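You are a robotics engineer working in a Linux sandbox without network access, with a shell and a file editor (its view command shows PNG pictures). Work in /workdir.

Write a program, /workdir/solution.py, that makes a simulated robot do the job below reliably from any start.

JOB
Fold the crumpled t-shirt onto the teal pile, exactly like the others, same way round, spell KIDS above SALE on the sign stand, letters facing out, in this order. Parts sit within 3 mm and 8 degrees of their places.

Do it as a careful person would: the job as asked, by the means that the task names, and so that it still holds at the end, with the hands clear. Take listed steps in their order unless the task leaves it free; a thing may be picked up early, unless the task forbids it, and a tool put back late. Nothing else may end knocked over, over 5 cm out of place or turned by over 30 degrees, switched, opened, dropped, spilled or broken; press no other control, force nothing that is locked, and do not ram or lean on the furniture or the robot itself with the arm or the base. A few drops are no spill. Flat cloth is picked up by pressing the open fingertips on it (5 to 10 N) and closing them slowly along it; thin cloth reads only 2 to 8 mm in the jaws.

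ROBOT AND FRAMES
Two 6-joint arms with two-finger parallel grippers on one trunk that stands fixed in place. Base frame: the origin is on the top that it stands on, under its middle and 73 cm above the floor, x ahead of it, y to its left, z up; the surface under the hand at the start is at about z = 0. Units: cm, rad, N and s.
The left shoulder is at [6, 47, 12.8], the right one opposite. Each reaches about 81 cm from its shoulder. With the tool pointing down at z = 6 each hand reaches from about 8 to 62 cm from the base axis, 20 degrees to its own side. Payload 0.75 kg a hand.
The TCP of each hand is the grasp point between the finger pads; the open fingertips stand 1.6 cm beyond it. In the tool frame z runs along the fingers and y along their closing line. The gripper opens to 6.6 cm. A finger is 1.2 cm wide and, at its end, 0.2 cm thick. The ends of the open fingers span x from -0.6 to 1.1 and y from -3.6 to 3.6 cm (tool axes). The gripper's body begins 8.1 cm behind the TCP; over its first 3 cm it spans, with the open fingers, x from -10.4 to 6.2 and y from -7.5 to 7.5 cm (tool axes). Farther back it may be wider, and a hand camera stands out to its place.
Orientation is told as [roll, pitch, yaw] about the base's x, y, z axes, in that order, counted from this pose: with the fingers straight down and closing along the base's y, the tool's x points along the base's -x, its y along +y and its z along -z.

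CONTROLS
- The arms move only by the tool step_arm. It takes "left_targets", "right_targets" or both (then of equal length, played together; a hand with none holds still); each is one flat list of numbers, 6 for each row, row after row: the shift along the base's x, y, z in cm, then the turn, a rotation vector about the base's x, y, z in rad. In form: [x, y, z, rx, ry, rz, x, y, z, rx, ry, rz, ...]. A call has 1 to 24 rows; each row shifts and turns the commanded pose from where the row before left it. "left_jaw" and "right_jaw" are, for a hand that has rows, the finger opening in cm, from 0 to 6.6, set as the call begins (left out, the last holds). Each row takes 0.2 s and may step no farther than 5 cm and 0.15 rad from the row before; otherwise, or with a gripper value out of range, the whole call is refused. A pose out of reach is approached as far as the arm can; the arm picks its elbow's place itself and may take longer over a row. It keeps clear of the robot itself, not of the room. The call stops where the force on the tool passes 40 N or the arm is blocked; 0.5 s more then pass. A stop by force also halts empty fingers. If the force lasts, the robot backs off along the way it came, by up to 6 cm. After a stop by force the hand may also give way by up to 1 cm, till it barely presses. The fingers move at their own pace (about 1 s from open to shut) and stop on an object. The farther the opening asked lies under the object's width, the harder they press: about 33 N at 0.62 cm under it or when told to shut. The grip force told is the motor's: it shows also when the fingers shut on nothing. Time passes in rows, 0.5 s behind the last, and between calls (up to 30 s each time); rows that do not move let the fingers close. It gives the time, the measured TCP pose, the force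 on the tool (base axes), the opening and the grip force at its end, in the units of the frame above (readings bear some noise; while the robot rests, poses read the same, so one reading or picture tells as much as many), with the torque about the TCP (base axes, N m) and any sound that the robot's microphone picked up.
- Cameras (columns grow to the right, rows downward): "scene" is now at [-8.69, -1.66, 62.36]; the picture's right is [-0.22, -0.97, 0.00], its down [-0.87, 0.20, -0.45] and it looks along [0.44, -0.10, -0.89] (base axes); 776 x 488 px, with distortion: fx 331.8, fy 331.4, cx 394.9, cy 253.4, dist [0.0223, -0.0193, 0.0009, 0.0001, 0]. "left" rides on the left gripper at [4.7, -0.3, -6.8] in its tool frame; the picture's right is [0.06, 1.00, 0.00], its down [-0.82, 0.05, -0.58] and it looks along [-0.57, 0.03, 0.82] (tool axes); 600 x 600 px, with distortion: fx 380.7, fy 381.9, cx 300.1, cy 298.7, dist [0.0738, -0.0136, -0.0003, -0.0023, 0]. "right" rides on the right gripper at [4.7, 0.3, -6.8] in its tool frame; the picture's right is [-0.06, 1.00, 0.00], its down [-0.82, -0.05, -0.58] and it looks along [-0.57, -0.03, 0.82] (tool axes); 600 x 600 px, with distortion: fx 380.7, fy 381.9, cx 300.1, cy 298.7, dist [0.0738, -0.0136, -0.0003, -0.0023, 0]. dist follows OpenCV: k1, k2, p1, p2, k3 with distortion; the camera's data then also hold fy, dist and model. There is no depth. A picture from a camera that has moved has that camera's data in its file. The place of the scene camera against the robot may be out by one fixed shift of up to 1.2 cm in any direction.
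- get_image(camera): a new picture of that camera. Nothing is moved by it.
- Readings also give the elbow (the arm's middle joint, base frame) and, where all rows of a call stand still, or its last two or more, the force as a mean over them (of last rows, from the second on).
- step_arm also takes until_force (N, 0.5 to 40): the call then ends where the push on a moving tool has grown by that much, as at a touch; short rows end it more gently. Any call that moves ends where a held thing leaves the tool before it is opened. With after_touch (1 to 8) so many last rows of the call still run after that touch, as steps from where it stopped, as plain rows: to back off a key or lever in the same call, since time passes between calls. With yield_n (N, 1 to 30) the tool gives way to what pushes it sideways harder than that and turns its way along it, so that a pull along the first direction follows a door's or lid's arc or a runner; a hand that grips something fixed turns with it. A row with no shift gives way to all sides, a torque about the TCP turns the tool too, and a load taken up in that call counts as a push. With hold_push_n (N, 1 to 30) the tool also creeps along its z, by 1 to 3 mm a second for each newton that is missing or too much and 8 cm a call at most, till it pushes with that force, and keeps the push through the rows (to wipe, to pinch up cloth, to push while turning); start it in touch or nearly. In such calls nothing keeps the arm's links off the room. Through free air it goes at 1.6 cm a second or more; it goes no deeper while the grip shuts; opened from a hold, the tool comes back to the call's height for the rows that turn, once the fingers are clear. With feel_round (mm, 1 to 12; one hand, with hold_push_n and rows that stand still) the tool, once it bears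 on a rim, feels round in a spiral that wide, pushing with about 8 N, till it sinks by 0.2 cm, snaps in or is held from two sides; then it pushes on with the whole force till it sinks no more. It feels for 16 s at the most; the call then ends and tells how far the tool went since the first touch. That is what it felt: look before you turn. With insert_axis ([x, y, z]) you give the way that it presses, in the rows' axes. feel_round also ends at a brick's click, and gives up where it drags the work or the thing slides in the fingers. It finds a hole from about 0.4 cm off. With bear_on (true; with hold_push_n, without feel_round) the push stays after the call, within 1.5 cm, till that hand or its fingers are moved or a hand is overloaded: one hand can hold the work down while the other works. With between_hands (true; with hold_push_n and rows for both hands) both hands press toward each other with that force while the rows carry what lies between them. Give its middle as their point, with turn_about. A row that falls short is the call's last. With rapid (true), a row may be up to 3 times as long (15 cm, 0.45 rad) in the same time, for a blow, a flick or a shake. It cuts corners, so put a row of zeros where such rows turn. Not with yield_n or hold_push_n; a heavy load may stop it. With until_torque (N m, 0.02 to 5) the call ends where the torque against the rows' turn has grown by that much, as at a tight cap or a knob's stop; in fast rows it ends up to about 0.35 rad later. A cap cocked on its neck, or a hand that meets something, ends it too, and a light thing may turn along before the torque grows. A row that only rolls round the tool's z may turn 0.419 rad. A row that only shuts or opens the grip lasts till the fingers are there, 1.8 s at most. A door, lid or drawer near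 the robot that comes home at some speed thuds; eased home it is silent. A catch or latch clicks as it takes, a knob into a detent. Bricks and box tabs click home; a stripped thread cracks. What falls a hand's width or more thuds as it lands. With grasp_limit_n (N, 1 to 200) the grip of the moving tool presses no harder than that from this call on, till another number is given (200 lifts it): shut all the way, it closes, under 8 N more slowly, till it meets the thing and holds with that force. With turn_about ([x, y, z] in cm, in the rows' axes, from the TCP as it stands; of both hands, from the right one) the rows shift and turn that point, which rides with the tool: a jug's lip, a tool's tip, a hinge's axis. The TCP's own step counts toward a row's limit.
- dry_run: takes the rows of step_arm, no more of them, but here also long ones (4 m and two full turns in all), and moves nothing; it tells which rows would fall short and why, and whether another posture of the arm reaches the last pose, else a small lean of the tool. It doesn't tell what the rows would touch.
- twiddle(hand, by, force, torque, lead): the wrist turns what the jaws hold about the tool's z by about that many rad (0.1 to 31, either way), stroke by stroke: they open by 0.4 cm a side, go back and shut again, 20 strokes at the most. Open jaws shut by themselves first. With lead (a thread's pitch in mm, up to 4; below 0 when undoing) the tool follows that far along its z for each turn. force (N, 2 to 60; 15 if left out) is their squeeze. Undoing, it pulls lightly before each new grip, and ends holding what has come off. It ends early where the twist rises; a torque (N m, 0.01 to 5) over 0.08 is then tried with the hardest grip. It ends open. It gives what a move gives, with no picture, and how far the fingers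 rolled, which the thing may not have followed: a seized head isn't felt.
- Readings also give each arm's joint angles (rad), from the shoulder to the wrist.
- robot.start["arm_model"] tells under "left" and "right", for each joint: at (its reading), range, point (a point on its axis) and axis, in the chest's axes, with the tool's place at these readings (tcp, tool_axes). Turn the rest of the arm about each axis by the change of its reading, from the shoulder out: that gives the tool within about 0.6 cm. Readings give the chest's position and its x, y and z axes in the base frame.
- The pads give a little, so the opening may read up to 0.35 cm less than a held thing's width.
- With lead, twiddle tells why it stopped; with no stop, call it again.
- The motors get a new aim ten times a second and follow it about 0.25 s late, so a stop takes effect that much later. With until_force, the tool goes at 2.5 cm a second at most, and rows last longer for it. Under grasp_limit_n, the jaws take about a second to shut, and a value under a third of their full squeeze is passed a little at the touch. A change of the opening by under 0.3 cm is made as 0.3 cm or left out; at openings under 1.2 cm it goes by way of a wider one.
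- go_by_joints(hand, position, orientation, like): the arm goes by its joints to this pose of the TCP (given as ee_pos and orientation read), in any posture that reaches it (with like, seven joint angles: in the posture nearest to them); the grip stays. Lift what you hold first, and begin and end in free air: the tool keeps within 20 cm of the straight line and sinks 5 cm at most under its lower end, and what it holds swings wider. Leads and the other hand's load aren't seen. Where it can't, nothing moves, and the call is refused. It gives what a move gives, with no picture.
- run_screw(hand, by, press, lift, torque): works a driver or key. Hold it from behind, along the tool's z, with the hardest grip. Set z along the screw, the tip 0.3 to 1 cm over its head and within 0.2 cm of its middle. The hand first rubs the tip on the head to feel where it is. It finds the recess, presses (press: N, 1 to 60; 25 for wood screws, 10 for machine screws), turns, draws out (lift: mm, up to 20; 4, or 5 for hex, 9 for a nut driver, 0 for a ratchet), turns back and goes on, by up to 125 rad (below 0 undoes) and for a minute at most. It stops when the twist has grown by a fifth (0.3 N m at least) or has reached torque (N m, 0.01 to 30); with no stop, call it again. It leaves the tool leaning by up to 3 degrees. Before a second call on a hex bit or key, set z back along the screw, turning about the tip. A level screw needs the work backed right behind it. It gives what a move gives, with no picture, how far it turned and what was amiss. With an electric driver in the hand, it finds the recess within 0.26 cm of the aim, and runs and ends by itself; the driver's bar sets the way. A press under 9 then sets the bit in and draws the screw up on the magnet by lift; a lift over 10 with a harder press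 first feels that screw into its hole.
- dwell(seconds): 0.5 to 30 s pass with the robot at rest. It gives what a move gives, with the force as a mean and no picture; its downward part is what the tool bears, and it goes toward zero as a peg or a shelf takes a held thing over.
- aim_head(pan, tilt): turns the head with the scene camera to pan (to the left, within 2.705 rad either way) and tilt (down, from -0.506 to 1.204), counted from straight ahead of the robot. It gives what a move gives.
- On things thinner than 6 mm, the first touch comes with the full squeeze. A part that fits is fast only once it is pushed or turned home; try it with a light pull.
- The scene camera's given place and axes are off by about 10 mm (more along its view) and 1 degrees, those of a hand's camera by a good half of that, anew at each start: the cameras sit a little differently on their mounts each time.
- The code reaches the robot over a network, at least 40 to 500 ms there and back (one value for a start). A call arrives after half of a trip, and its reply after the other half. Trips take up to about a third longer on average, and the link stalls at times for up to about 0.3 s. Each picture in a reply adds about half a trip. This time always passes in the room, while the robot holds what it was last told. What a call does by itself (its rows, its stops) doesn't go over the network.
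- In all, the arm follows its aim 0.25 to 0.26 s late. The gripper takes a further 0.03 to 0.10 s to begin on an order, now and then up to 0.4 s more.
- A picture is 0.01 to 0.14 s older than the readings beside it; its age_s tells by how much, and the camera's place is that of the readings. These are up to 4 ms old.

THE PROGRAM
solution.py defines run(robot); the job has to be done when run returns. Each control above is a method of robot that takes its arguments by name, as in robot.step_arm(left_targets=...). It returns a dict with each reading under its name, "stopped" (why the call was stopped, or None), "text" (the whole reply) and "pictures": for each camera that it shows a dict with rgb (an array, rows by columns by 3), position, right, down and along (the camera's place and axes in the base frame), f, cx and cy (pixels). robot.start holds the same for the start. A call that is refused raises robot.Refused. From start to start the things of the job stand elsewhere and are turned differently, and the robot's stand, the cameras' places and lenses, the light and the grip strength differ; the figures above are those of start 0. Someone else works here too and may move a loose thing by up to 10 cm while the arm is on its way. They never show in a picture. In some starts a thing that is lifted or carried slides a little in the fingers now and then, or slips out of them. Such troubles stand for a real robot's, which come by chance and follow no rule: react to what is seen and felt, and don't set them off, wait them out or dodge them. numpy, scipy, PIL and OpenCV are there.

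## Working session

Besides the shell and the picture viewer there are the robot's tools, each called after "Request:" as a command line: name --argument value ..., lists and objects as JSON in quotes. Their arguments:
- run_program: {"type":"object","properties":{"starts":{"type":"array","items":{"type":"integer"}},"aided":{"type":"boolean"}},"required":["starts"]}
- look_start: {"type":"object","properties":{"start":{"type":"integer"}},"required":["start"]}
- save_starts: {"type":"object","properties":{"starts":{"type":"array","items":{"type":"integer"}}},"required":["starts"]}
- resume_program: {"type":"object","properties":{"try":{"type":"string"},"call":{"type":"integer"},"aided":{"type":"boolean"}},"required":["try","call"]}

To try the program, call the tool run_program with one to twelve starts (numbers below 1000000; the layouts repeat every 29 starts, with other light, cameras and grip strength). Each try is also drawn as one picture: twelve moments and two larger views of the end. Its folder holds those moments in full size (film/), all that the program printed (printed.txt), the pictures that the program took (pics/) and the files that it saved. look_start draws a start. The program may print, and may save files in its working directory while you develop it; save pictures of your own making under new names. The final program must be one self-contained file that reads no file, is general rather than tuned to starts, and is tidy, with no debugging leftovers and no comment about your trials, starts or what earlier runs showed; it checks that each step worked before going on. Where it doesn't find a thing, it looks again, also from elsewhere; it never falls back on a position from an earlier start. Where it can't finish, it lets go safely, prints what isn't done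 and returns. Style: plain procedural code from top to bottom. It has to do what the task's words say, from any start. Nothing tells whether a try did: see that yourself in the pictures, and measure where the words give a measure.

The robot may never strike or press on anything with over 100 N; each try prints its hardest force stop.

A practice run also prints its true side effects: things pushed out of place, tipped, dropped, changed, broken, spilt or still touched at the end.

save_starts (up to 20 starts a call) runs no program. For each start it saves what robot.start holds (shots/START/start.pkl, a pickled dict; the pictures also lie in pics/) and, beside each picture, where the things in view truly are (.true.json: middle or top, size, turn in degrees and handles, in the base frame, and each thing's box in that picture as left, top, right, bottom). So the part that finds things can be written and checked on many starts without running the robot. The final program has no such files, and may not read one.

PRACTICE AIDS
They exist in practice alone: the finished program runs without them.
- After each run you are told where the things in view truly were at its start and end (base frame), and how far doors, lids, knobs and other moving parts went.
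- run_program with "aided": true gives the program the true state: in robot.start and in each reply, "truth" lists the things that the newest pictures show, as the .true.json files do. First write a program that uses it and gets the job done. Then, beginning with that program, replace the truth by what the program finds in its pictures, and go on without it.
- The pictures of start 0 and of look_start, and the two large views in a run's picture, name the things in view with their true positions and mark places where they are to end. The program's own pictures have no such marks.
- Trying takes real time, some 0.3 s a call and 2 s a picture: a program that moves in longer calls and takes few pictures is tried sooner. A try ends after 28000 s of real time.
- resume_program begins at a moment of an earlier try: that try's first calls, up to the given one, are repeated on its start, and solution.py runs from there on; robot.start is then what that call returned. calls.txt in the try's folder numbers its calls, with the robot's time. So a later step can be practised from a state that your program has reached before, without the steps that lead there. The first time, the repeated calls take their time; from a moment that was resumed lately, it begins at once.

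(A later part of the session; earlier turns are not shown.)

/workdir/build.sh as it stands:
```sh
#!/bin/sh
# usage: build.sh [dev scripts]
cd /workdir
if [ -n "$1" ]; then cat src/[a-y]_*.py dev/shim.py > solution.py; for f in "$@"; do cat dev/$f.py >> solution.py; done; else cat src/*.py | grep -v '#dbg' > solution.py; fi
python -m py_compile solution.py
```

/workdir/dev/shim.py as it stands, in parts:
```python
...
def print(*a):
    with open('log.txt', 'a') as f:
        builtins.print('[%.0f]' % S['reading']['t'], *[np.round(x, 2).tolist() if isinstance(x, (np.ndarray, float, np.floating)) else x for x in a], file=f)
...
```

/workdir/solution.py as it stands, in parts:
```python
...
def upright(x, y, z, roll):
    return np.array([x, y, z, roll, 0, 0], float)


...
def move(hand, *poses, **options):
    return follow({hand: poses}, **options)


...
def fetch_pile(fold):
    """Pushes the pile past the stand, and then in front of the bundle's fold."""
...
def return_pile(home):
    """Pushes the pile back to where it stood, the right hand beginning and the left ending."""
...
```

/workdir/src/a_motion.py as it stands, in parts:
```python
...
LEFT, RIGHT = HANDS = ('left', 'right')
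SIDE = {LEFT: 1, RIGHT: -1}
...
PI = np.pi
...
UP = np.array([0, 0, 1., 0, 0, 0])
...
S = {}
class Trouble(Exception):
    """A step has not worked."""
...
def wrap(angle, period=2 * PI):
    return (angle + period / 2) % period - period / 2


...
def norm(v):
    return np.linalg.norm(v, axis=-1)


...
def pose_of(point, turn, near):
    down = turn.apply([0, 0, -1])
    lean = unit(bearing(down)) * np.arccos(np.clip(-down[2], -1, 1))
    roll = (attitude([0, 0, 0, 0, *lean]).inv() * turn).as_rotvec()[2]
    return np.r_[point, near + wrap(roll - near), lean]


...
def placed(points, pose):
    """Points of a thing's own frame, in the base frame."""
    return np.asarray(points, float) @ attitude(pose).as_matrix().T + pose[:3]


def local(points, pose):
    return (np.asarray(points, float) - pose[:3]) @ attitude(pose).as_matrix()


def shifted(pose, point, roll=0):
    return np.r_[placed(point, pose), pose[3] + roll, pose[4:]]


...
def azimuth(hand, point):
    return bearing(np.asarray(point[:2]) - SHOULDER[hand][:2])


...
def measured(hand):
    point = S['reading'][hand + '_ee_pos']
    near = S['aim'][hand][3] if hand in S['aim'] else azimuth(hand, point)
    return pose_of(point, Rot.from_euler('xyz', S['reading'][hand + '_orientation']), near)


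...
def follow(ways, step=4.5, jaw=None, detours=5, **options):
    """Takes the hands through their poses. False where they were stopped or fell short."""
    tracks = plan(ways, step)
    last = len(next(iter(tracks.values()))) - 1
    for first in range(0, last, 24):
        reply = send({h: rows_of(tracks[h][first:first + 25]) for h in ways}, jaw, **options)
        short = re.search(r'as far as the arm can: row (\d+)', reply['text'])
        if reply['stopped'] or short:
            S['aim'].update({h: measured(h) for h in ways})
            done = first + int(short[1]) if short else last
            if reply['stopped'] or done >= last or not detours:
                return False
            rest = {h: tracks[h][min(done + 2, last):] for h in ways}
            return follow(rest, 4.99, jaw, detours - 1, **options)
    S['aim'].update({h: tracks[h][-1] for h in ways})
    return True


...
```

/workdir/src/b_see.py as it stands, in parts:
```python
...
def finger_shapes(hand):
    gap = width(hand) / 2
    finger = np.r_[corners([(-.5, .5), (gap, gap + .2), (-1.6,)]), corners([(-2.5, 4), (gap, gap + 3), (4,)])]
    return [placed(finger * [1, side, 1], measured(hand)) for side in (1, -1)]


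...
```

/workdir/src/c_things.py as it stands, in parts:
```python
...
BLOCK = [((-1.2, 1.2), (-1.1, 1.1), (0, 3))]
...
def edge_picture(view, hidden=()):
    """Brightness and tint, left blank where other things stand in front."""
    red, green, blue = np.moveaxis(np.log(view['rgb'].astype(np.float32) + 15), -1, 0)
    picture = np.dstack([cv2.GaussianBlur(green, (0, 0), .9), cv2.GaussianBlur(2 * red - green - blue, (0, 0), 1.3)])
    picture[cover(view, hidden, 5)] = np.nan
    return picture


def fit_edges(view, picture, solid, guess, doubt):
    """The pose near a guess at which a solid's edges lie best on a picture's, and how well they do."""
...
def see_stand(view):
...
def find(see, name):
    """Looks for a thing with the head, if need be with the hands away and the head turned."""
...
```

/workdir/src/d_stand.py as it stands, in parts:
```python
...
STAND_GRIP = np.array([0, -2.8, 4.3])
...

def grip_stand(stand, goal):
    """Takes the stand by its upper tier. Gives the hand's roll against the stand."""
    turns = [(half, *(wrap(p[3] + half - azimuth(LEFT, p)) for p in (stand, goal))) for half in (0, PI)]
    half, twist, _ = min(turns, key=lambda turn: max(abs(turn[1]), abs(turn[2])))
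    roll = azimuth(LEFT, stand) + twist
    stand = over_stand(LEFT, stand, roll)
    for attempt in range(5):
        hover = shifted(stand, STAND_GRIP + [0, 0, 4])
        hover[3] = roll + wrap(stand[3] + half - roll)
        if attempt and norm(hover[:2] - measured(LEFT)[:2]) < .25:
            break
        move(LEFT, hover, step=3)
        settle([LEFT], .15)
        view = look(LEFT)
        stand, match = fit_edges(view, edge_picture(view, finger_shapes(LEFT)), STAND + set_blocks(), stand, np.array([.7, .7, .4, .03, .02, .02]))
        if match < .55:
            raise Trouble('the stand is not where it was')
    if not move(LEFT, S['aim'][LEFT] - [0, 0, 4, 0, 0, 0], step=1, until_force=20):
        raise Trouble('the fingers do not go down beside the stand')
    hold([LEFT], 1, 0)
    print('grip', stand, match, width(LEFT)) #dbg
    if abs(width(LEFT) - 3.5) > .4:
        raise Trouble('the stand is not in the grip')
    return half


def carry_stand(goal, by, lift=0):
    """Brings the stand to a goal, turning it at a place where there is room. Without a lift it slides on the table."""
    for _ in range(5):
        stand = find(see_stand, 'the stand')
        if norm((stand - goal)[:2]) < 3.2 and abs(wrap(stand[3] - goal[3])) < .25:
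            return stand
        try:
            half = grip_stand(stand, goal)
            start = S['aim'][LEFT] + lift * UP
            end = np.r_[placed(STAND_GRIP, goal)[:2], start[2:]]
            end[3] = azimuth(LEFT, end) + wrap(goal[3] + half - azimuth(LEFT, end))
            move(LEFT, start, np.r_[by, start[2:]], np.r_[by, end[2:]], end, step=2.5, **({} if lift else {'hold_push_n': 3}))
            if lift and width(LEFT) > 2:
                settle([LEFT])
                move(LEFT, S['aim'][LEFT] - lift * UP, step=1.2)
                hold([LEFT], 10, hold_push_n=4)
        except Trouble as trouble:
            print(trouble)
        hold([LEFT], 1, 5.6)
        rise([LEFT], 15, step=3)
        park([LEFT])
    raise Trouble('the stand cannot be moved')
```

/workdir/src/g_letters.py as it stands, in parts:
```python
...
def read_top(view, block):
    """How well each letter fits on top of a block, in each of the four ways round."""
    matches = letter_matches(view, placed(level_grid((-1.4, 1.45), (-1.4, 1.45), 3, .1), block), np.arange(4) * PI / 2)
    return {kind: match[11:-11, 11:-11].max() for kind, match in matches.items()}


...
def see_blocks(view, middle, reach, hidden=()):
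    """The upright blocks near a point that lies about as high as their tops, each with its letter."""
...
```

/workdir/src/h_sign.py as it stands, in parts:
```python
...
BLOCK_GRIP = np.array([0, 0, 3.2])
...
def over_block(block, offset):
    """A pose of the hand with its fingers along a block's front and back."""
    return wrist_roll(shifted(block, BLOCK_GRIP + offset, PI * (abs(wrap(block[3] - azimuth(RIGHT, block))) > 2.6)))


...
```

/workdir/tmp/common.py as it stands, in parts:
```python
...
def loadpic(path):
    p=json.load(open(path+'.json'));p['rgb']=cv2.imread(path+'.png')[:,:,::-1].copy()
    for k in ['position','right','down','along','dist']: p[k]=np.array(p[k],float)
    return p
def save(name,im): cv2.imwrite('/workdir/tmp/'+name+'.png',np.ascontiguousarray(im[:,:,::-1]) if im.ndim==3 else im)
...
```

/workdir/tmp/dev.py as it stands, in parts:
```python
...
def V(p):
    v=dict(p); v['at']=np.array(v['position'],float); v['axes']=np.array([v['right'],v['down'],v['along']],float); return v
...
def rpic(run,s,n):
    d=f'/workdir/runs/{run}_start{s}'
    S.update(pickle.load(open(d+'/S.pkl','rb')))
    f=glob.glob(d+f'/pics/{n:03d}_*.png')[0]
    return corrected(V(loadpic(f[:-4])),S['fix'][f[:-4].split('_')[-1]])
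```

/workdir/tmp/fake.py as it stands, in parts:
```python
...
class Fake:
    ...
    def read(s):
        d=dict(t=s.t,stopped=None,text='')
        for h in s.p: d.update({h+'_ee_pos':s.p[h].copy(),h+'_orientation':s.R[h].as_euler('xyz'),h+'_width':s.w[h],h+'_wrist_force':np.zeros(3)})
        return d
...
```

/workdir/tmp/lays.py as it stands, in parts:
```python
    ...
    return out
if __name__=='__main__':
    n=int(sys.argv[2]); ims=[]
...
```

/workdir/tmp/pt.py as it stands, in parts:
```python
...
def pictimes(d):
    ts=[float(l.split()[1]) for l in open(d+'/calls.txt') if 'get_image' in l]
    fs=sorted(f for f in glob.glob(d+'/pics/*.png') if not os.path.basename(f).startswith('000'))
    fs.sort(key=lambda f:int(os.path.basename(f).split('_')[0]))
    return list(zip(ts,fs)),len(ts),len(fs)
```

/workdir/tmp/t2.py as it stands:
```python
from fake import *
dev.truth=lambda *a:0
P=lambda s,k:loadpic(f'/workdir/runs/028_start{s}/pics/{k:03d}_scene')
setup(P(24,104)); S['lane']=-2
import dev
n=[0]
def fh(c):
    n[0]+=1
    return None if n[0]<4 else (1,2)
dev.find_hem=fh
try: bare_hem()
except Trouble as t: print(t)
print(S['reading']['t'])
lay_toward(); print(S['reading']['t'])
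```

```bash
cd /workdir; cat src/h_sign.py; sed -n 30,71p src/g_letters.py; cat dev/t1.py; cat tmp/mk.py tmp/pt.py
```

```text
# ---------------------------------------------------------------- spelling the sign

WORDS = 'KIDS' 'SALE'
STAND_AT_HAND = upright(26, -3.5, 0, PI / 2)
BLOCK_GRIP = np.array([0, 0, 3.2])
LOOKOUTS = ((-6, 0), (-15, -3), (-2, -7), (-3, 8), (-15, -11), (-13, 14), (-24, 0), (-3, 22), (-18, 30), (0, 36))


def find_block(letter):
    """Looks over the tray and round it from one place after another, till a letter shows."""
    for offset in LOOKOUTS:
        if letter in S['blocks']:
            break
        spot = S['tray'].mean(0) + offset
        rise([RIGHT], 14)
        move(RIGHT, (*spot, 19, 0), jaw=OPEN)
        for seen, pose in see_blocks(look(RIGHT), np.r_[spot + [4, 0], 3.3], 14, finger_shapes(RIGHT)):
            print('see', seen, pose) #dbg
            if (abs(local(pose[:3], S['stand'])[:2]) > [7, 5]).any():
                S['blocks'].setdefault(seen, pose)
    if letter not in S['blocks']:
        raise Trouble('cannot find the letter ' + letter)
    return S['blocks'].pop(letter)


def wrist_roll(pose):
    """The pose with its roll counted so that the right wrist can take it."""
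    way = azimuth(RIGHT, pose)
    return np.r_[pose[:3], way + wrap(pose[3] - way), pose[4:]]


def over_block(block, offset):
    """A pose of the hand with its fingers along a block's front and back."""
    return wrist_roll(shifted(block, BLOCK_GRIP + offset, PI * (abs(wrap(block[3] - azimuth(RIGHT, block))) > 2.6)))


def follow_block(letter, block, starts, doubt):
    """Looks at a block that should be near a pose. Gives the view and the block's pose."""
    view = look(RIGHT)
    picture = edge_picture(view, finger_shapes(RIGHT))
    block, match = max((fit_edges(view, picture, BLOCK, shifted(block, [x, y, 0]), doubt * np.array([1, 1, 1, .15, .09, .09]))
                        for x in starts for y in starts), key=lambda fit: fit[1])
    fits = read_top(view, block)
    print('hover', block, match, fits[letter, 0], max(fits.values()), local(measured(RIGHT)[:3], block)) #dbg
    if match < .5 or max(fits.values()) > max(.8, fits[letter, 0] + .2):
        raise Trouble('the block is not where it was')
    return view, block


def approach_block(letter, block):
    """Comes near a block from its front or its back, to see which it is. Gives the block's pose."""
    side = np.sign(local([20, -20, 0], block)[1])
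    rise([RIGHT], 14)
    move(RIGHT, over_block(upright(*block[:4]), [0, 7.5 * side, 9]), jaw=OPEN)
    view, block = follow_block(letter, block, (-1.3, 0, 1.3), .5)
    return shifted(block, [0, 0, 0], PI * (letter in 'SI' and facing(view, block) < 0))


def grip_block(letter, block):
    """Takes a block by its front and back. Gives its pose in the hand."""
    for attempt in range(5):
        hover = over_block(block, [0, 0, 2.7])
        move(RIGHT, *[hover + 4 * UP] * (attempt == 0), hover, step=3, jaw=3.5)
        settle([RIGHT], .2)
        _, block = follow_block(letter, block, (0,), .4)
        off = local(measured(RIGHT)[:3], block) - BLOCK_GRIP
        if abs(off[0]) < .3 and abs(off[1]) < .25:
            break
    S['aim'][RIGHT][:3] = measured(RIGHT)[:3]
    if not move(RIGHT, S['aim'][RIGHT] - off[2] * UP, step=1):
        raise Trouble('the fingers do not go down beside the block')
    settle([RIGHT], .3, 1)
    hold([RIGHT], 1, 0)
    show('grip', RIGHT) #dbg
    if abs(width(RIGHT) - 2.1) > .35:
        raise Trouble('the block is not in the grip')
    return upright(*-BLOCK_GRIP, PI * (np.cos(block[3] - hover[3]) < 0))


def block_in_hand(view, held):
    """The pose of the block in the hand; it may have slid or tipped between the fingers."""
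    if width(RIGHT) < 1.7:
        raise Trouble('the block has slipped out')
    picture, hand = edge_picture(view), measured(RIGHT)
    guesses = [carried(held, np.r_[0, 0, -1, 0, 0, 0], np.r_[0, 0, -1, 0, tip, 0]) for tip in (0, -.25, .25)]
    block, match = max((fit_edges(view, picture, BLOCK, carried(guess, NOWHERE, hand), np.array([.3, .3, .4, .02, .07, .07])) for guess in guesses),
                       key=lambda fit: fit[1])
    print('held', carried(block, hand, NOWHERE), match) #dbg
    if match < .5:
        raise Trouble('the block does not sit well in the hand')
    return carried(block, hand, NOWHERE)


def off_pocket(view, block, doubt):
    """Finds the stand in a view, and gives a block's pose from the next pocket."""
    picture = edge_picture(view, finger_shapes(RIGHT) + [placed(corners(BLOCK[0]), block)])
    stand, match = fit_edges(view, picture, STAND + set_blocks(), S['stand'], doubt * np.array([1, 1, 1, .07, .06, .06]))
    off = carried(block, shifted(stand, POCKETS[S['set']]), NOWHERE)
    print('aim', off, match, stand) #dbg
    if match < .5:
        raise Trouble('the hand does not see the stand')
    S['stand'] = stand
    return np.r_[off[:3], wrap(off[3]), off[4:]]


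def sight_block(held, doubt=.3):
    view = look(RIGHT)
    held = block_in_hand(view, held)
    return held, off_pocket(view, carried(held, NOWHERE, measured(RIGHT)), doubt)


def over_pocket(held, height):
    """The pose of the hand that has its block at a height over the next pocket."""
    return wrist_roll(carried(NOWHERE, held, shifted(S['stand'], POCKETS[S['set']] + [0, 0, height])))


def set_block(held):
    """Stands the held block in the next pocket and lets go. Gives its pose, as seen from just above."""
    rise([RIGHT], 13, step=2.5)
    high = over_pocket(held, 11 - POCKETS[S['set']][2])
    move(RIGHT, high, over_pocket(held, 3.8))
    held, off = sight_block(held, .7)
    for attempt in range(8):
        # The joints stick, so each try comes down the same way from above, shifted by the last one's miss.
        S['aim'][RIGHT] = start = measured(RIGHT)
        lift = [start + (3.8 - off[2]) * UP, over_pocket(held, 3.8)] * (attempt > 0)
        move(RIGHT, *lift, over_pocket(held, 1.35), step=1.3)
        held, off = sight_block(held)
        if (abs(off[[0, 1, 3]]) < np.array([.18, .12, .045]) * (1 + attempt / 6)).all():
            S['aim'][RIGHT] = measured(RIGHT)
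            move(RIGHT, over_pocket(held, -.25), step=.8)
            held, off = sight_block(held)
            if off[2] < .33 and abs(off[0]) < .2:
                break
    else:
        raise Trouble('the block does not go into its pocket')
    block = carried(held, NOWHERE, measured(RIGHT))
    hold([RIGHT], 1, 3.1)
    move(RIGHT, S['aim'][RIGHT] + 3.2 * UP, step=1.5)
    return block


def seat_block(letter, held):
    """Sets a block, and takes it up again while it does not sit flat in its pocket."""
    for _ in range(3):
        view, block = follow_block(letter, set_block(held), (0,), .3)
        off = off_pocket(view, block, .3)
        if (abs(off) < [.25, .2, .22, .08, .07, .07]).all():
            return
        held = grip_block(letter, block)
    raise Trouble('the block does not sit in its pocket')


def put_block_aside():
    """Stands a block that the hand still holds on the table, between the stand and the tray."""
    if 1.7 < width(RIGHT) < 2.6:
        rise([RIGHT], 13, step=2.5)
        move(RIGHT, (20, -20, 13), (20, -20, 5))
        move(RIGHT, (20, -20, 2.8), step=.8)
        hold([RIGHT], 1, 4)
    rise([RIGHT], 16, step=2.5)


def survey_stand():
    """Has the stand brought within the right hand's reach, and finds it with that hand's camera."""
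    park([RIGHT])
    stand = carry_stand(STAND_AT_HAND, (26, 6))
    S['stand'] = over_stand(RIGHT, stand, wrist_roll(stand)[3])
    S['blocks'] = dict(see_blocks(look(RIGHT), placed(POCKETS[S['set']] + [0, 0, 3], S['stand']), 2))


def spell():
    """Sets the letters one by one, and takes a fresh look at everything where a step fails."""
    sure = False
    for letter in WORDS:
        print('LETTER', letter) #dbg
        for _ in range(4):
            try:
                if not sure:
                    survey_stand()
                seat_block(letter, grip_block(letter, approach_block(letter, find_block(letter))))
                sure = True
                break
            except Trouble as trouble:
                print(trouble)
                put_block_aside()
                sure = False
        else:
            raise Trouble('the letter %s is not set' % letter)
        S['set'] += 1
    rise([RIGHT], 16, step=2.5)
    park([RIGHT])


def read_sign(stand):
    """Checks that each letter stands in its pocket, the right way round."""
    stand = over_stand(LEFT, stand, roll_for(LEFT, stand, stand[3] + PI / 2))
    view = look(LEFT)
    park([LEFT])
    for letter, pocket in zip(WORDS, POCKETS):
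        print('read', letter, read_top(view, shifted(stand, pocket))[letter, 0]) #dbg
        if read_top(view, shifted(stand, pocket))[letter, 0] < .55:
            raise Trouble('the letter %s does not show in its place' % letter)

def letter_matches(view, grid, rolls):
    """For each letter and each roll: how well it fits at each point of a grid."""
    ink = cv2.morphologyEx(redness(view, grid), cv2.MORPH_TOPHAT, np.ones((8, 8)))
    sums, squares = (cv2.filter2D(image, -1, ROUND) for image in (ink, ink * ink))
    spread = np.sqrt(squares - sums ** 2 / ROUND.sum() + .3)
    return {(letter, roll): cv2.filter2D(ink, -1, glyph(letter, roll)) / spread for letter in STROKES for roll in rolls}


def read_top(view, block):
    """How well each letter fits on top of a block, in each of the four ways round."""
    matches = letter_matches(view, placed(level_grid((-1.4, 1.45), (-1.4, 1.45), 3, .1), block), np.arange(4) * PI / 2)
    return {kind: match[11:-11, 11:-11].max() for kind, match in matches.items()}


def facing(view, pose):
    """1 where a block faces its own +y and -1 where it faces the other way, going by the face that the camera sees."""
    eye = local(view['at'], pose) - [0, 0, 1.5]
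    side = np.sign(eye[1])
    wall = placed(level_grid((-.9, .9), (.7, 2.4), 1.1 * side, .06)[..., [0, 2, 1]], pose)
    ink = np.diff(np.percentile(redness(view, wall), (30, 93)))[0]
    print('ink', ink, (abs(eye[1]) - 1.1) / norm(eye)) #dbg
    return side * np.sign(ink - .1)


def see_blocks(view, middle, reach, hidden=()):
    """The upright blocks near a point that lies about as high as their tops, each with its letter."""
    grid = middle + level_grid((-reach, reach), (-reach, reach), 0, .1)
    matches = letter_matches(view, grid, np.arange(36) * PI / 18)
    best, picture, found = np.max(list(matches.values()), 0), edge_picture(view, hidden), []
    for i, j in np.argwhere((best > .66) & (best == cv2.dilate(best, np.ones((21, 21))))):
        _, roll = max(matches, key=lambda kind: matches[kind][i, j])
        block, match = fit_edges(view, picture, BLOCK, upright(*grid[i, j] - [0, 0, 3], roll), np.array([.4, .4, .6, .08, .06, .06]))
        fits = read_top(view, block)
        letter, roll = max(fits, key=fits.get)
        rival = max(fits[kind] for kind in fits if kind[0] != letter)
        S.get('cands', []).append((letter, block, fits[letter, roll], match, rival)) #dbg
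        if match > .45 and fits[letter, roll] > max(.8, rival + .12) and all(norm((block - other)[:2]) > 1 for _, other in found):
            found.append((letter, shifted(block, [0, 0, 0], roll)))
    # The letter on a block's front can pass for the top of another block.
    outlines = [cover(view, [placed(corners(BLOCK[0]), pose)]) for _, pose in found]
    return [(letter, pose) for letter, pose in found if sample(view, placed([[[0, 0, 3]]], pose), sum(outlines)) < 1.5]


def run(robot):
    init(robot)
    try:
        calibrate()
        S['pile'] = pile_home = find(see_pile, 'the pile')
        S['tray'] = find(see_tray, 'the tray')
        S['lane'] = np.clip(S['tray'][:, 1].max() + 25, -4, 2.5)
        stand_home = find(see_stand, 'the stand')
        print('pile', S['pile'], 'lane', S['lane'], 'stand', stand_home); dump(); truth('folded teal t-shirt')
        carry_stand(STAND_ASIDE, (20, 23), 5.5)
        take_tip(LEFT, lambda cells, size: tip_toward(cells, 2.8, size), above=14)
        move(LEFT, (*S['aim'][LEFT][:2], 14), (42, S['lane'] + 6, 48), (59, S['lane'] + 6, 42), (60, S['lane'] + 6, 8))
        let_go([LEFT])
        fetch_pile(upright(40.4, S['lane'] - .5, 0, 0))
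        return_pile(pile_home)
        spell()
        read_sign(carry_stand(stand_home, STAND_AT_HAND[:2]))
        print('Done.')
    except (Trouble, robot.Refused) as trouble:
        print('Stopped', trouble)
    dump()
from dev import *
from pt import pictimes
for d in sorted(glob.glob('/workdir/runs/%s_start*'%sys.argv[1])):
    P,a,b=pictimes(d); v=V(loadpic(P[0][1][:-4]))
    S['table']=np.median(sample(v, level_grid((10, 60), (-20, 20), 0, 1)), (0, 1))
    tray=see_tray(v)
    pickle.dump(dict(table=S['table'],fix={k:np.zeros(6) for k in ('scene','left','right')},tray=tray,lane=np.clip(tray[:,1].max()+25,-4,2.5)),open(d+'/S.pkl','wb'))
    print(d[-3:],a,b,end='; ')
import glob,os
def pictimes(d):
    ts=[float(l.split()[1]) for l in open(d+'/calls.txt') if 'get_image' in l]
    fs=sorted(f for f in glob.glob(d+'/pics/*.png') if not os.path.basename(f).startswith('000'))
    fs.sort(key=lambda f:int(os.path.basename(f).split('_')[0]))
    return list(zip(ts,fs)),len(ts),len(fs)
```

```bash
cd /workdir/tmp; python mk.py 072 | tail -3; cat > lastp.py <<'E'
from dev import *
from pt import pictimes
from PIL import Image
rows=[]
for s,n in ((322,6),(309,6),(307,6),(328,6)):
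    P=pictimes(f'/workdir/runs/072_start{s}')[0]
    print(s,[(round(t),f.split('/')[-1][:-4]) for t,f in P[-24:]])
    ims=[]
    for t,f in P[-n:]:
        im=np.array(Image.open(f).convert('RGB')); 
        if 'scene' in f: im=im[:,144:632]
        im=cv2.resize(im,(260,260),interpolation=cv2.INTER_AREA); im=(255*(im/255.)**.75).astype(np.uint8); cv2.putText(im,f'{s} {f.split("/")[-1][:-4]}',(3,14),0,.45,(255,255,0)); ims.append(im)
    rows.append(np.hstack(ims))
Image.fromarray(np.vstack(rows)).save('m.png')
E
python lastp.py
```

```text
300 242 242; 302 180 180; 305 168 168; 307 135 135; 309 185 185; 312 168 168; 314 131 131; 317 128 128; 320 149 149; 322 31 31; 325 182 182; 328 202 202; 322 [(15, '017_right'), (19, '021_scene'), (19, '022_scene'), (19, '023_scene'), (20, '024_scene'), (24, '027_left'), (28, '031_left'), (30, '035_left'), (48, '048_scene'), (52, '051_left'), (56, '056_left'), (58, '059_left'), (74, '071_scene'), (79, '074_left'), (83, '079_left'), (85, '082_left'), (101, '094_scene'), (106, '097_left'), (110, '102_left'), (112, '105_left'), (129, '118_scene'), (133, '121_left'), (137, '126_left'), (139, '129_left')]
309 [(1179, '689_left'), (1187, '696_left'), (1195, '703_left'), (1211, '715_scene'), (1220, '723_left'), (1230, '730_left'), (1238, '737_left'), (1246, '744_left'), (1254, '751_left'), (1262, '758_left'), (1278, '770_scene'), (1287, '778_left'), (1297, '785_left'), (1305, '792_left'), (1313, '799_left'), (1321, '806_left'), (1329, '813_left'), (1345, '824_scene'), (1354, '832_left'), (1364, '839_left'), (1372, '846_left'), (1380, '853_left'), (1388, '860_left'), (1396, '867_left')]
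307 [(633, '439_right'), (635, '441_right'), (637, '443_right'), (640, '446_right'), (645, '449_right'), (648, '452_right'), (652, '455_scene'), (657, '458_right'), (659, '459_right'), (663, '462_right'), (667, '465_right'), (671, '469_right'), (675, '472_scene'), (680, '475_right'), (682, '476_right'), (687, '479_right'), (690, '482_right'), (694, '485_right'), (698, '488_scene'), (703, '491_right'), (704, '492_right'), (709, '495_right'), (713, '498_right'), (716, '501_right')]
328 [(826, '655_right'), (828, '657_right'), (830, '661_right'), (834, '664_right'), (837, '667_right'), (838, '669_right'), (842, '672_scene'), (847, '675_right'), (849, '676_right'), (853, '679_right'), (858, '682_right'), (862, '686_right'), (866, '689_scene'), (871, '692_right'), (873, '693_right'), (877, '696_right'), (883, '699_right'), (885, '702_right'), (890, '705_scene'), (895, '708_right'), (897, '709_right'), (901, '712_right'), (906, '715_right'), (908, '717_right')]
```

View /workdir/tmp/m.png

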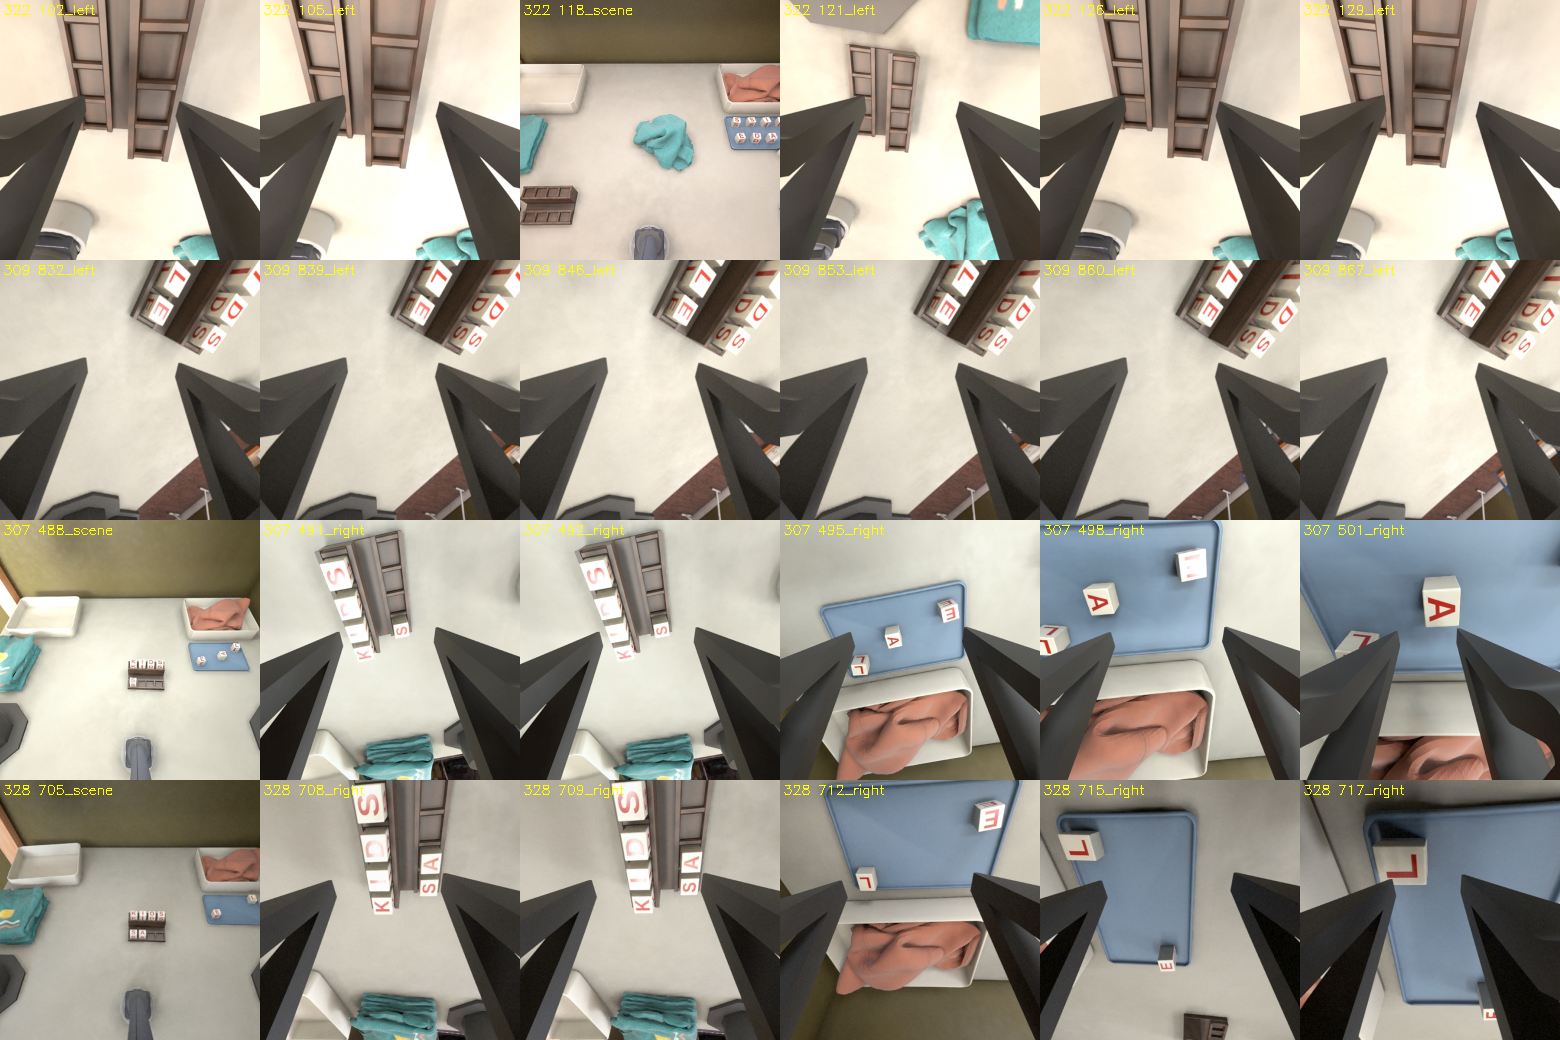

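```bash
cd /workdir/tmp; cat > rp.py <<'E'
from dev import *
import dev
from pt import pictimes
from PIL import Image
def pic(s,n):
    d=f'/workdir/runs/072_start{s}'; S.update(pickle.load(open(d+'/S.pkl','rb')))
    return V(loadpic(glob.glob(d+f'/pics/{n:03d}_*.png')[0][:-4]))
def handpose(v,h):
    sg=SIDE[h]; r=np.array([.06*sg,1,0]); dn=np.array([-.82,.05*sg,-.58]); al=np.array([-.57,.03*sg,.82])
    A=np.array([r,dn,al]); u,_,w=np.linalg.svd(v['axes'].T@A); R=u@w
    p=v['at']-R@np.array([4.7,-.3*sg,-6.8]); return pose_of(p,Rot.from_matrix(R@np.diag([-1,1,-1])),azimuth(h,p))
if __name__=='__main__':
    for n in (48,71,94,118): print('322',n,see_stand(pic(322,n)))
    S['set']=8
    for n in (715,770,824): print('309',n,see_stand(pic(309,n)))
    P=pictimes('/workdir/runs/072_start309')[0]
    for t,f in P[-34:-14]:
        if 'left' in f: print(309,round(t),f[-12:],handpose(V(loadpic(f[:-4])),LEFT))
    for n in (495,498,501): print(307,n,handpose(pic(307,n),RIGHT))
    for n in (679,682,686,696,699,702,712,715,717): print(328,n,handpose(pic(328,n),RIGHT))
    ims=[]
    for s,n,L,g in ((307,495,'A',None),(307,498,'A',0),(307,501,'A',0),(307,485,'A',0),(328,712,'L',None),(328,715,'L',0),(328,717,'L',0),(328,702,'L',0)):
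        v=pic(s,n); c=np.array([35.7,-34.1,3.3]) if s==307 else np.array([40.4,-46.3,3.1])
        for l,p in see_blocks(v,c,7):
            if l==L:
                b,m=fit_edges(v,edge_picture(v),BLOCK,p,.4*np.array([1,1,1,.15,.09,.09])); f=read_top(v,b)
                print(s,n,l,b,round(m,2),round(f[L,0],2),round(max(f.values()),2))
        ims.append(cv2.resize(v['rgb'],(380,380)))
    Image.fromarray(np.vstack([np.hstack(ims[:4]),np.hstack(ims[4:])])).save('m.png')
E
python rp.py
```

```text
322 48 [12.71 29.55  0.    1.57  0.    0.  ]
322 71 [12.7  29.62  0.    1.57  0.    0.  ]
322 94 [12.52 29.38  0.    1.57  0.    0.  ]
322 118 [12.55 29.6   0.    1.57  0.    0.  ]
309 715 [29.25 -5.04  0.   -1.29  0.    0.  ]
309 770 [29.27 -5.16  0.   -1.29  0.    0.  ]
309 824 None
309 1072 609_left.png [27.36 -0.79 18.06 -1.58  0.02 -0.  ]
309 1078 612_left.png [28.36 -3.89  8.26 -1.59 -0.03  0.  ]
309 1082 616_left.png [28.87 -3.42  7.82 -1.58 -0.04  0.01]
309 1153 668_left.png [27.49 -0.4  18.18  1.96 -0.09 -0.11]
309 1162 675_left.png [27.93 -0.09 17.7   1.97 -0.09 -0.11]
309 1171 682_left.png [28.26  0.23 17.44  1.99 -0.1  -0.12]
309 1179 689_left.png [28.63  0.54 17.12  2.01 -0.11 -0.13]
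309 1187 696_left.png [28.96  0.83 16.89  2.02 -0.12 -0.13]
309 1195 703_left.png [29.31  1.22 16.49  2.03 -0.12 -0.14]
309 1220 723_left.png [30.02  2.28 18.06  2.06 -0.14 -0.16]
309 1230 730_left.png [30.28  2.64 17.56 -4.2  -0.15 -0.17]
309 1238 737_left.png [30.56  2.99 17.22 -4.19 -0.15 -0.18]
309 1246 744_left.png [30.81  3.29 16.96 -4.17 -0.16 -0.19]
309 1254 751_left.png [31.09  3.63 16.53 -4.15 -0.17 -0.2 ]
309 1262 758_left.png [31.28  3.98 16.29 -4.14 -0.18 -0.21]
307 495 [ 29.54 -32.31  18.66  -0.    -0.    -0.02]
307 498 [ 36.76 -28.67  12.5    0.14  -0.01  -0.02]
307 501 [ 37.55 -35.16   6.51   0.17   0.06  -0.11]
328 679 [ 32.1  -39.01  18.51   0.01  -0.01  -0.01]
328 682 [ 30.54 -45.7   12.53   1.58  -0.01   0.01]
328 686 [ 38.54 -45.66   6.02   1.56  -0.11   0.03]
328 696 [ 32.19 -38.82  19.01   0.    -0.01  -0.01]
328 699 [ 30.58 -45.63  13.16   1.57  -0.01   0.01]
328 702 [ 38.86 -45.59   6.34   1.55  -0.1    0.03]
328 712 [ 32.09 -38.87  18.62   0.    -0.01  -0.01]
328 715 [ 30.46 -45.59  12.68   1.58  -0.01   0.01]
328 717 [ 38.69 -45.44   6.32   1.58  -0.08   0.02]
307 495 A [ 38.39 -35.87   0.74   3.26   0.07  -0.09] 0.84 0.92 0.92
307 498 A [ 38.21 -35.77   0.65   3.31   0.06  -0.1 ] 0.88 0.9 0.9
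307 501 A [ 36.94 -35.09   0.36   3.32   0.04  -0.08] 0.95 0.89 0.89
307 485 A [ 36.94 -35.1    0.38   3.32   0.05  -0.09] 0.92 0.89 0.89
328 712 L [ 37.74 -46.15  -0.15   1.53   0.04  -0.05] 0.71 0.94 0.94
328 715 L [ 38.99 -45.83  -0.33   1.53   0.04   0.08] 0.75 0.91 0.91
```

View /workdir/tmp/m.png

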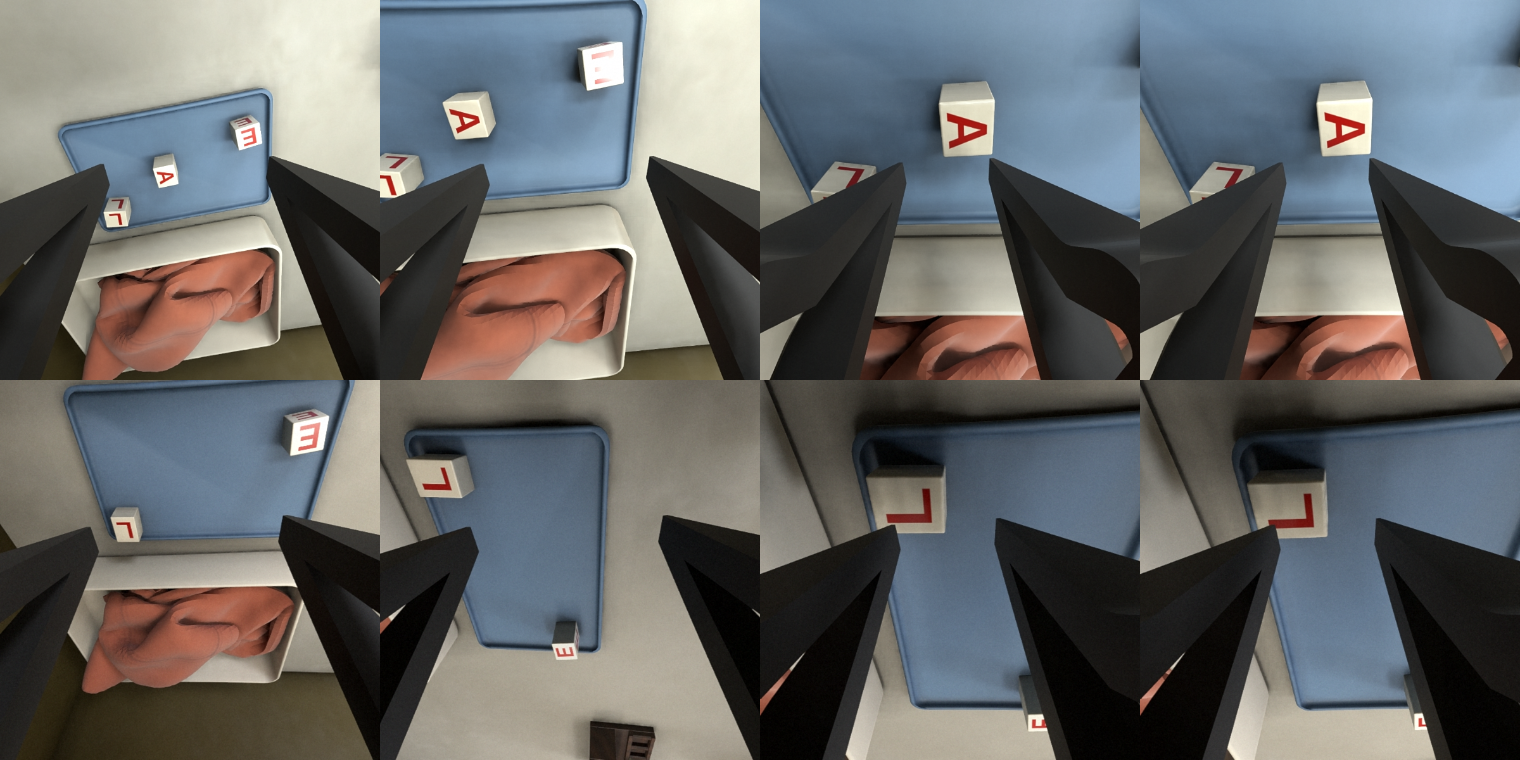

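```bash
cd /workdir; python - <<'E'
p='src/a_motion.py'; s=open(p).read()
s=s.replace("""        if reply['stopped'] or short:
            S['aim'].update({h: measured(h) for h in ways})
""","""        if reply['stopped'] or short:
            # The measured roll is counted from the aim's, which has to be within half a turn of it.
            S['aim'].update({h: tracks[h][min(first + 12, last)] for h in ways})
            S['aim'].update({h: measured(h) for h in ways})
""")
open(p,'w').write(s)
p='src/d_stand.py'; s=open(p).read()
s=s.replace("def grip_stand(stand, goal):","def grip_stand(stand, goal, by):")
s=s.replace("""    half, twist, _ = min(turns, key=lambda turn: max(abs(turn[1]), abs(turn[2])))
""","""    swing = azimuth(LEFT, goal) - azimuth(LEFT, by)
    half, twist, _ = min(turns, key=lambda turn: max(abs(turn[1]), abs(turn[2]), abs(turn[2] + swing)))
""")
s=s.replace("""    for _ in range(5):
        stand = find(see_stand, 'the stand')
        if norm((stand - goal)[:2]) < 3.2 and abs(wrap(stand[3] - goal[3])) < .25:
            return stand
        try:
            half = grip_stand(stand, goal)
            start = S['aim'][LEFT] + lift * UP
            end = np.r_[placed(STAND_GRIP, goal)[:2], start[2:]]
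""","""    trim = np.zeros(2)
    for attempt in range(7):
        stand = find(see_stand, 'the stand')
        miss = (stand - goal)[:2]
        if norm(miss) < min(3.2 + .3 * attempt, 4.6) and abs(wrap(stand[3] - goal[3])) < .25:
            return stand
        if attempt and norm(miss) < 7:
            trim = np.clip(trim - .6 * miss, -2.2, 2.2)
        try:
            half = grip_stand(stand, goal, by)
            start = S['aim'][LEFT] + lift * UP
            end = np.r_[placed(STAND_GRIP, goal)[:2] + trim, start[2:]]
""")
open(p,'w').write(s)
p='src/h_sign.py'; s=open(p).read()
old=s[s.index("    block, match = max((fit_edges(view, picture, BLOCK, shifted(block, [x, y, 0])"):s.index("def approach_block")]
new='''    found, match = max((fit_edges(view, picture, BLOCK, shifted(block, [x, y, 0]), doubt * np.array([1, 1, 1, .15, .09, .09]))
                        for x in starts for y in starts), key=lambda fit: fit[1])
    fits = read_top(view, found)
    print('hover', found, match, fits[letter, 0], max(fits.values()), local(measured(RIGHT)[:3], found)) #dbg
    if match > .5 and max(fits.values()) < max(.8, fits[letter, 0] + .2):
        return view, found
    # The arm's readings are off by a different amount in each posture, so the block may show some way off.
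    for seen, found in see_blocks(view, placed([0, 0, 3], block), 4.5, finger_shapes(RIGHT)):
        turn = wrap(found[3] - block[3], PI if letter in 'SI' else 2 * PI)
        print('refound', seen, found, turn) #dbg
        if seen == letter and abs(turn) < .3:
            return view, np.r_[found[:3], block[3] + turn, found[4:]]
    raise Trouble('the block is not where it was')


'''
s=s.replace(old,new)
s=s.replace("""        print('LETTER', letter) #dbg
        for _ in range(4):""","""        print('LETTER', letter) #dbg
        for _ in range(6):""")
open(p,'w').write(s)
E
cd tmp; cat > q.py <<'E'
from rp import *
P=[p for p in pictimes('/workdir/runs/072_start328')[0] if 'right' in p[1] and p[0]>100]
ims=[]
for t,f in P:
    v=V(loadpic(f[:-4])); h=handpose(v,RIGHT)
    if h[1]<-25 and t<850:
        im=cv2.resize(v['rgb'],(170,170),interpolation=cv2.INTER_AREA); im=(255*(im/255.)**.7).astype(np.uint8)
        cv2.putText(im,f'{t:.0f} {h[0]:.0f},{h[1]:.0f},{h[2]:.0f}',(2,164),0,.4,(255,255,0)); ims.append(im)
ims=ims[-54:]
while len(ims)%9: ims.append(0*ims[0])
Image.fromarray(np.vstack([np.hstack(ims[i:i+9]) for i in range(0,len(ims),9)])).save('m.png')
E
python q.py
```

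```text
(no output)
```

View /workdir/tmp/m.png

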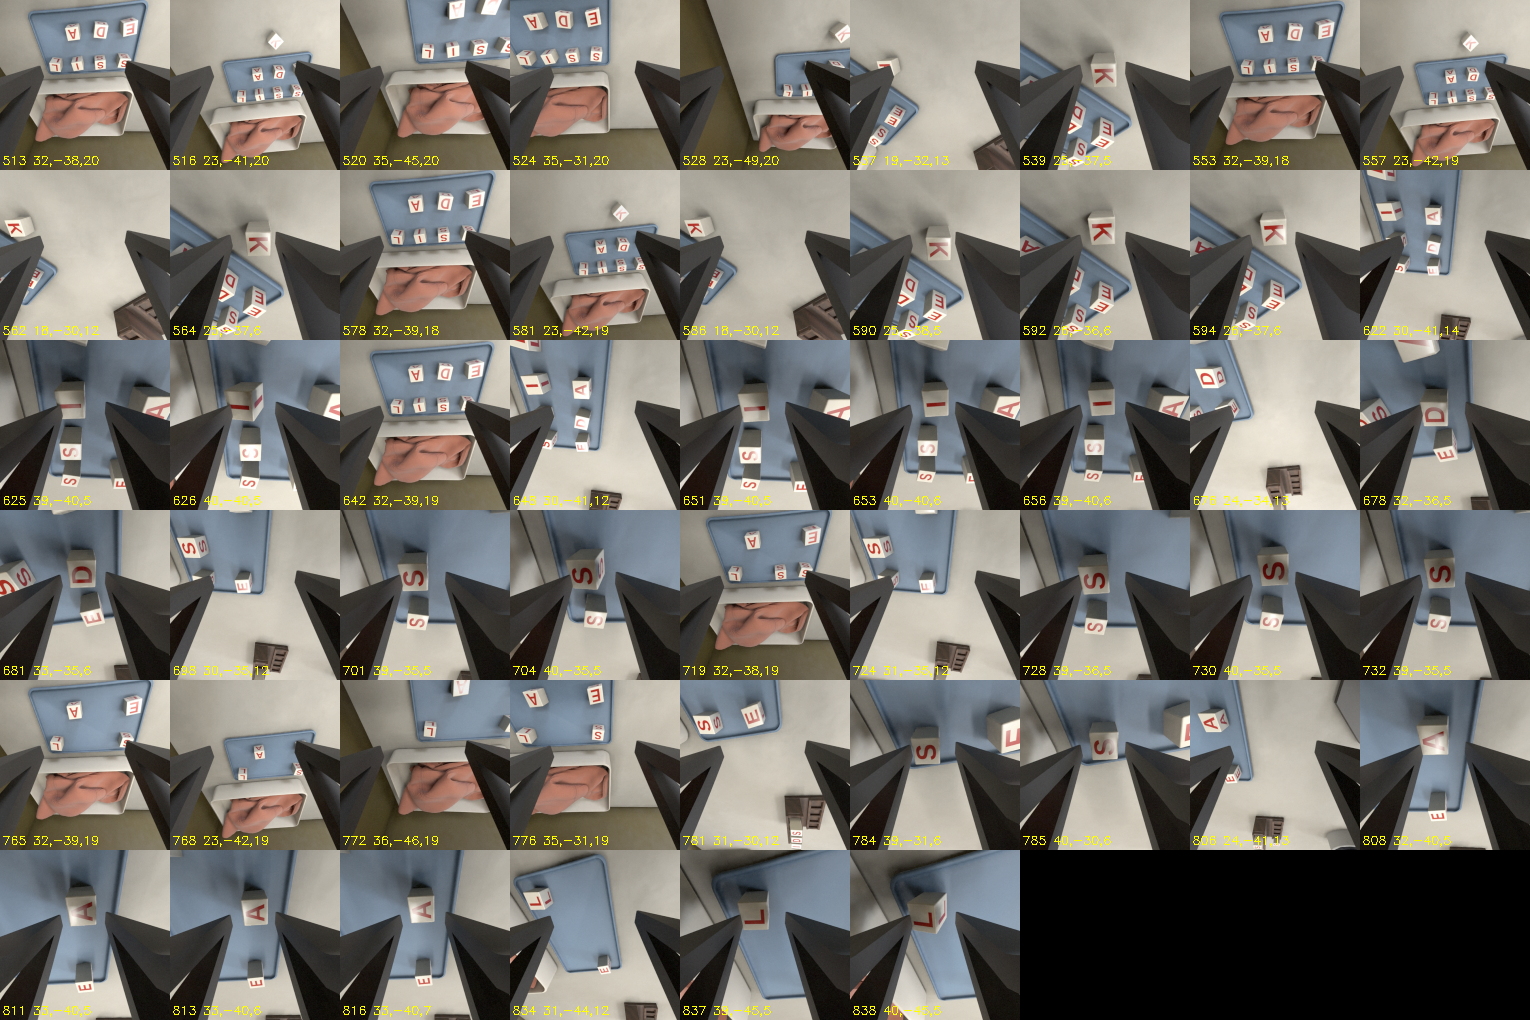

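```bash
cd /workdir; python - <<'E'
p='src/h_sign.py'; s=open(p).read()
s=s.replace("""    for attempt in range(5):
        hover = over_block(block, [0, 0, 2.7])
        move(RIGHT, *[hover + 4 * UP] * (attempt == 0), hover, step=3, jaw=3.5)
""","""    for attempt in range(5):
        hover = over_block(block, [0, 0, 3 if attempt else 3.5])
        # A fingertip that has sagged to the block's top would tip it over in moving sideways.
        if local(measured(RIGHT)[:3], block)[2] < BLOCK_GRIP[2] + 2.3:
            move(RIGHT, S['aim'][RIGHT] + 2 * UP, step=2)
        move(RIGHT, *[hover + 3.2 * UP] * (attempt == 0), hover, step=3, jaw=3.5)
""")
open(p,'w').write(s)
p='dev/t1.py'; s=open(p).read()
s=s.replace("""        fetch_pile(upright(40.4, S['lane'] - .5, 0, 0))
        return_pile(pile_home)
""","")
open('dev/t2.py','w').write(s)
E
./build.sh && cp solution.py dev/final_073.py; ./build.sh t2
```

```text
(no output)
```

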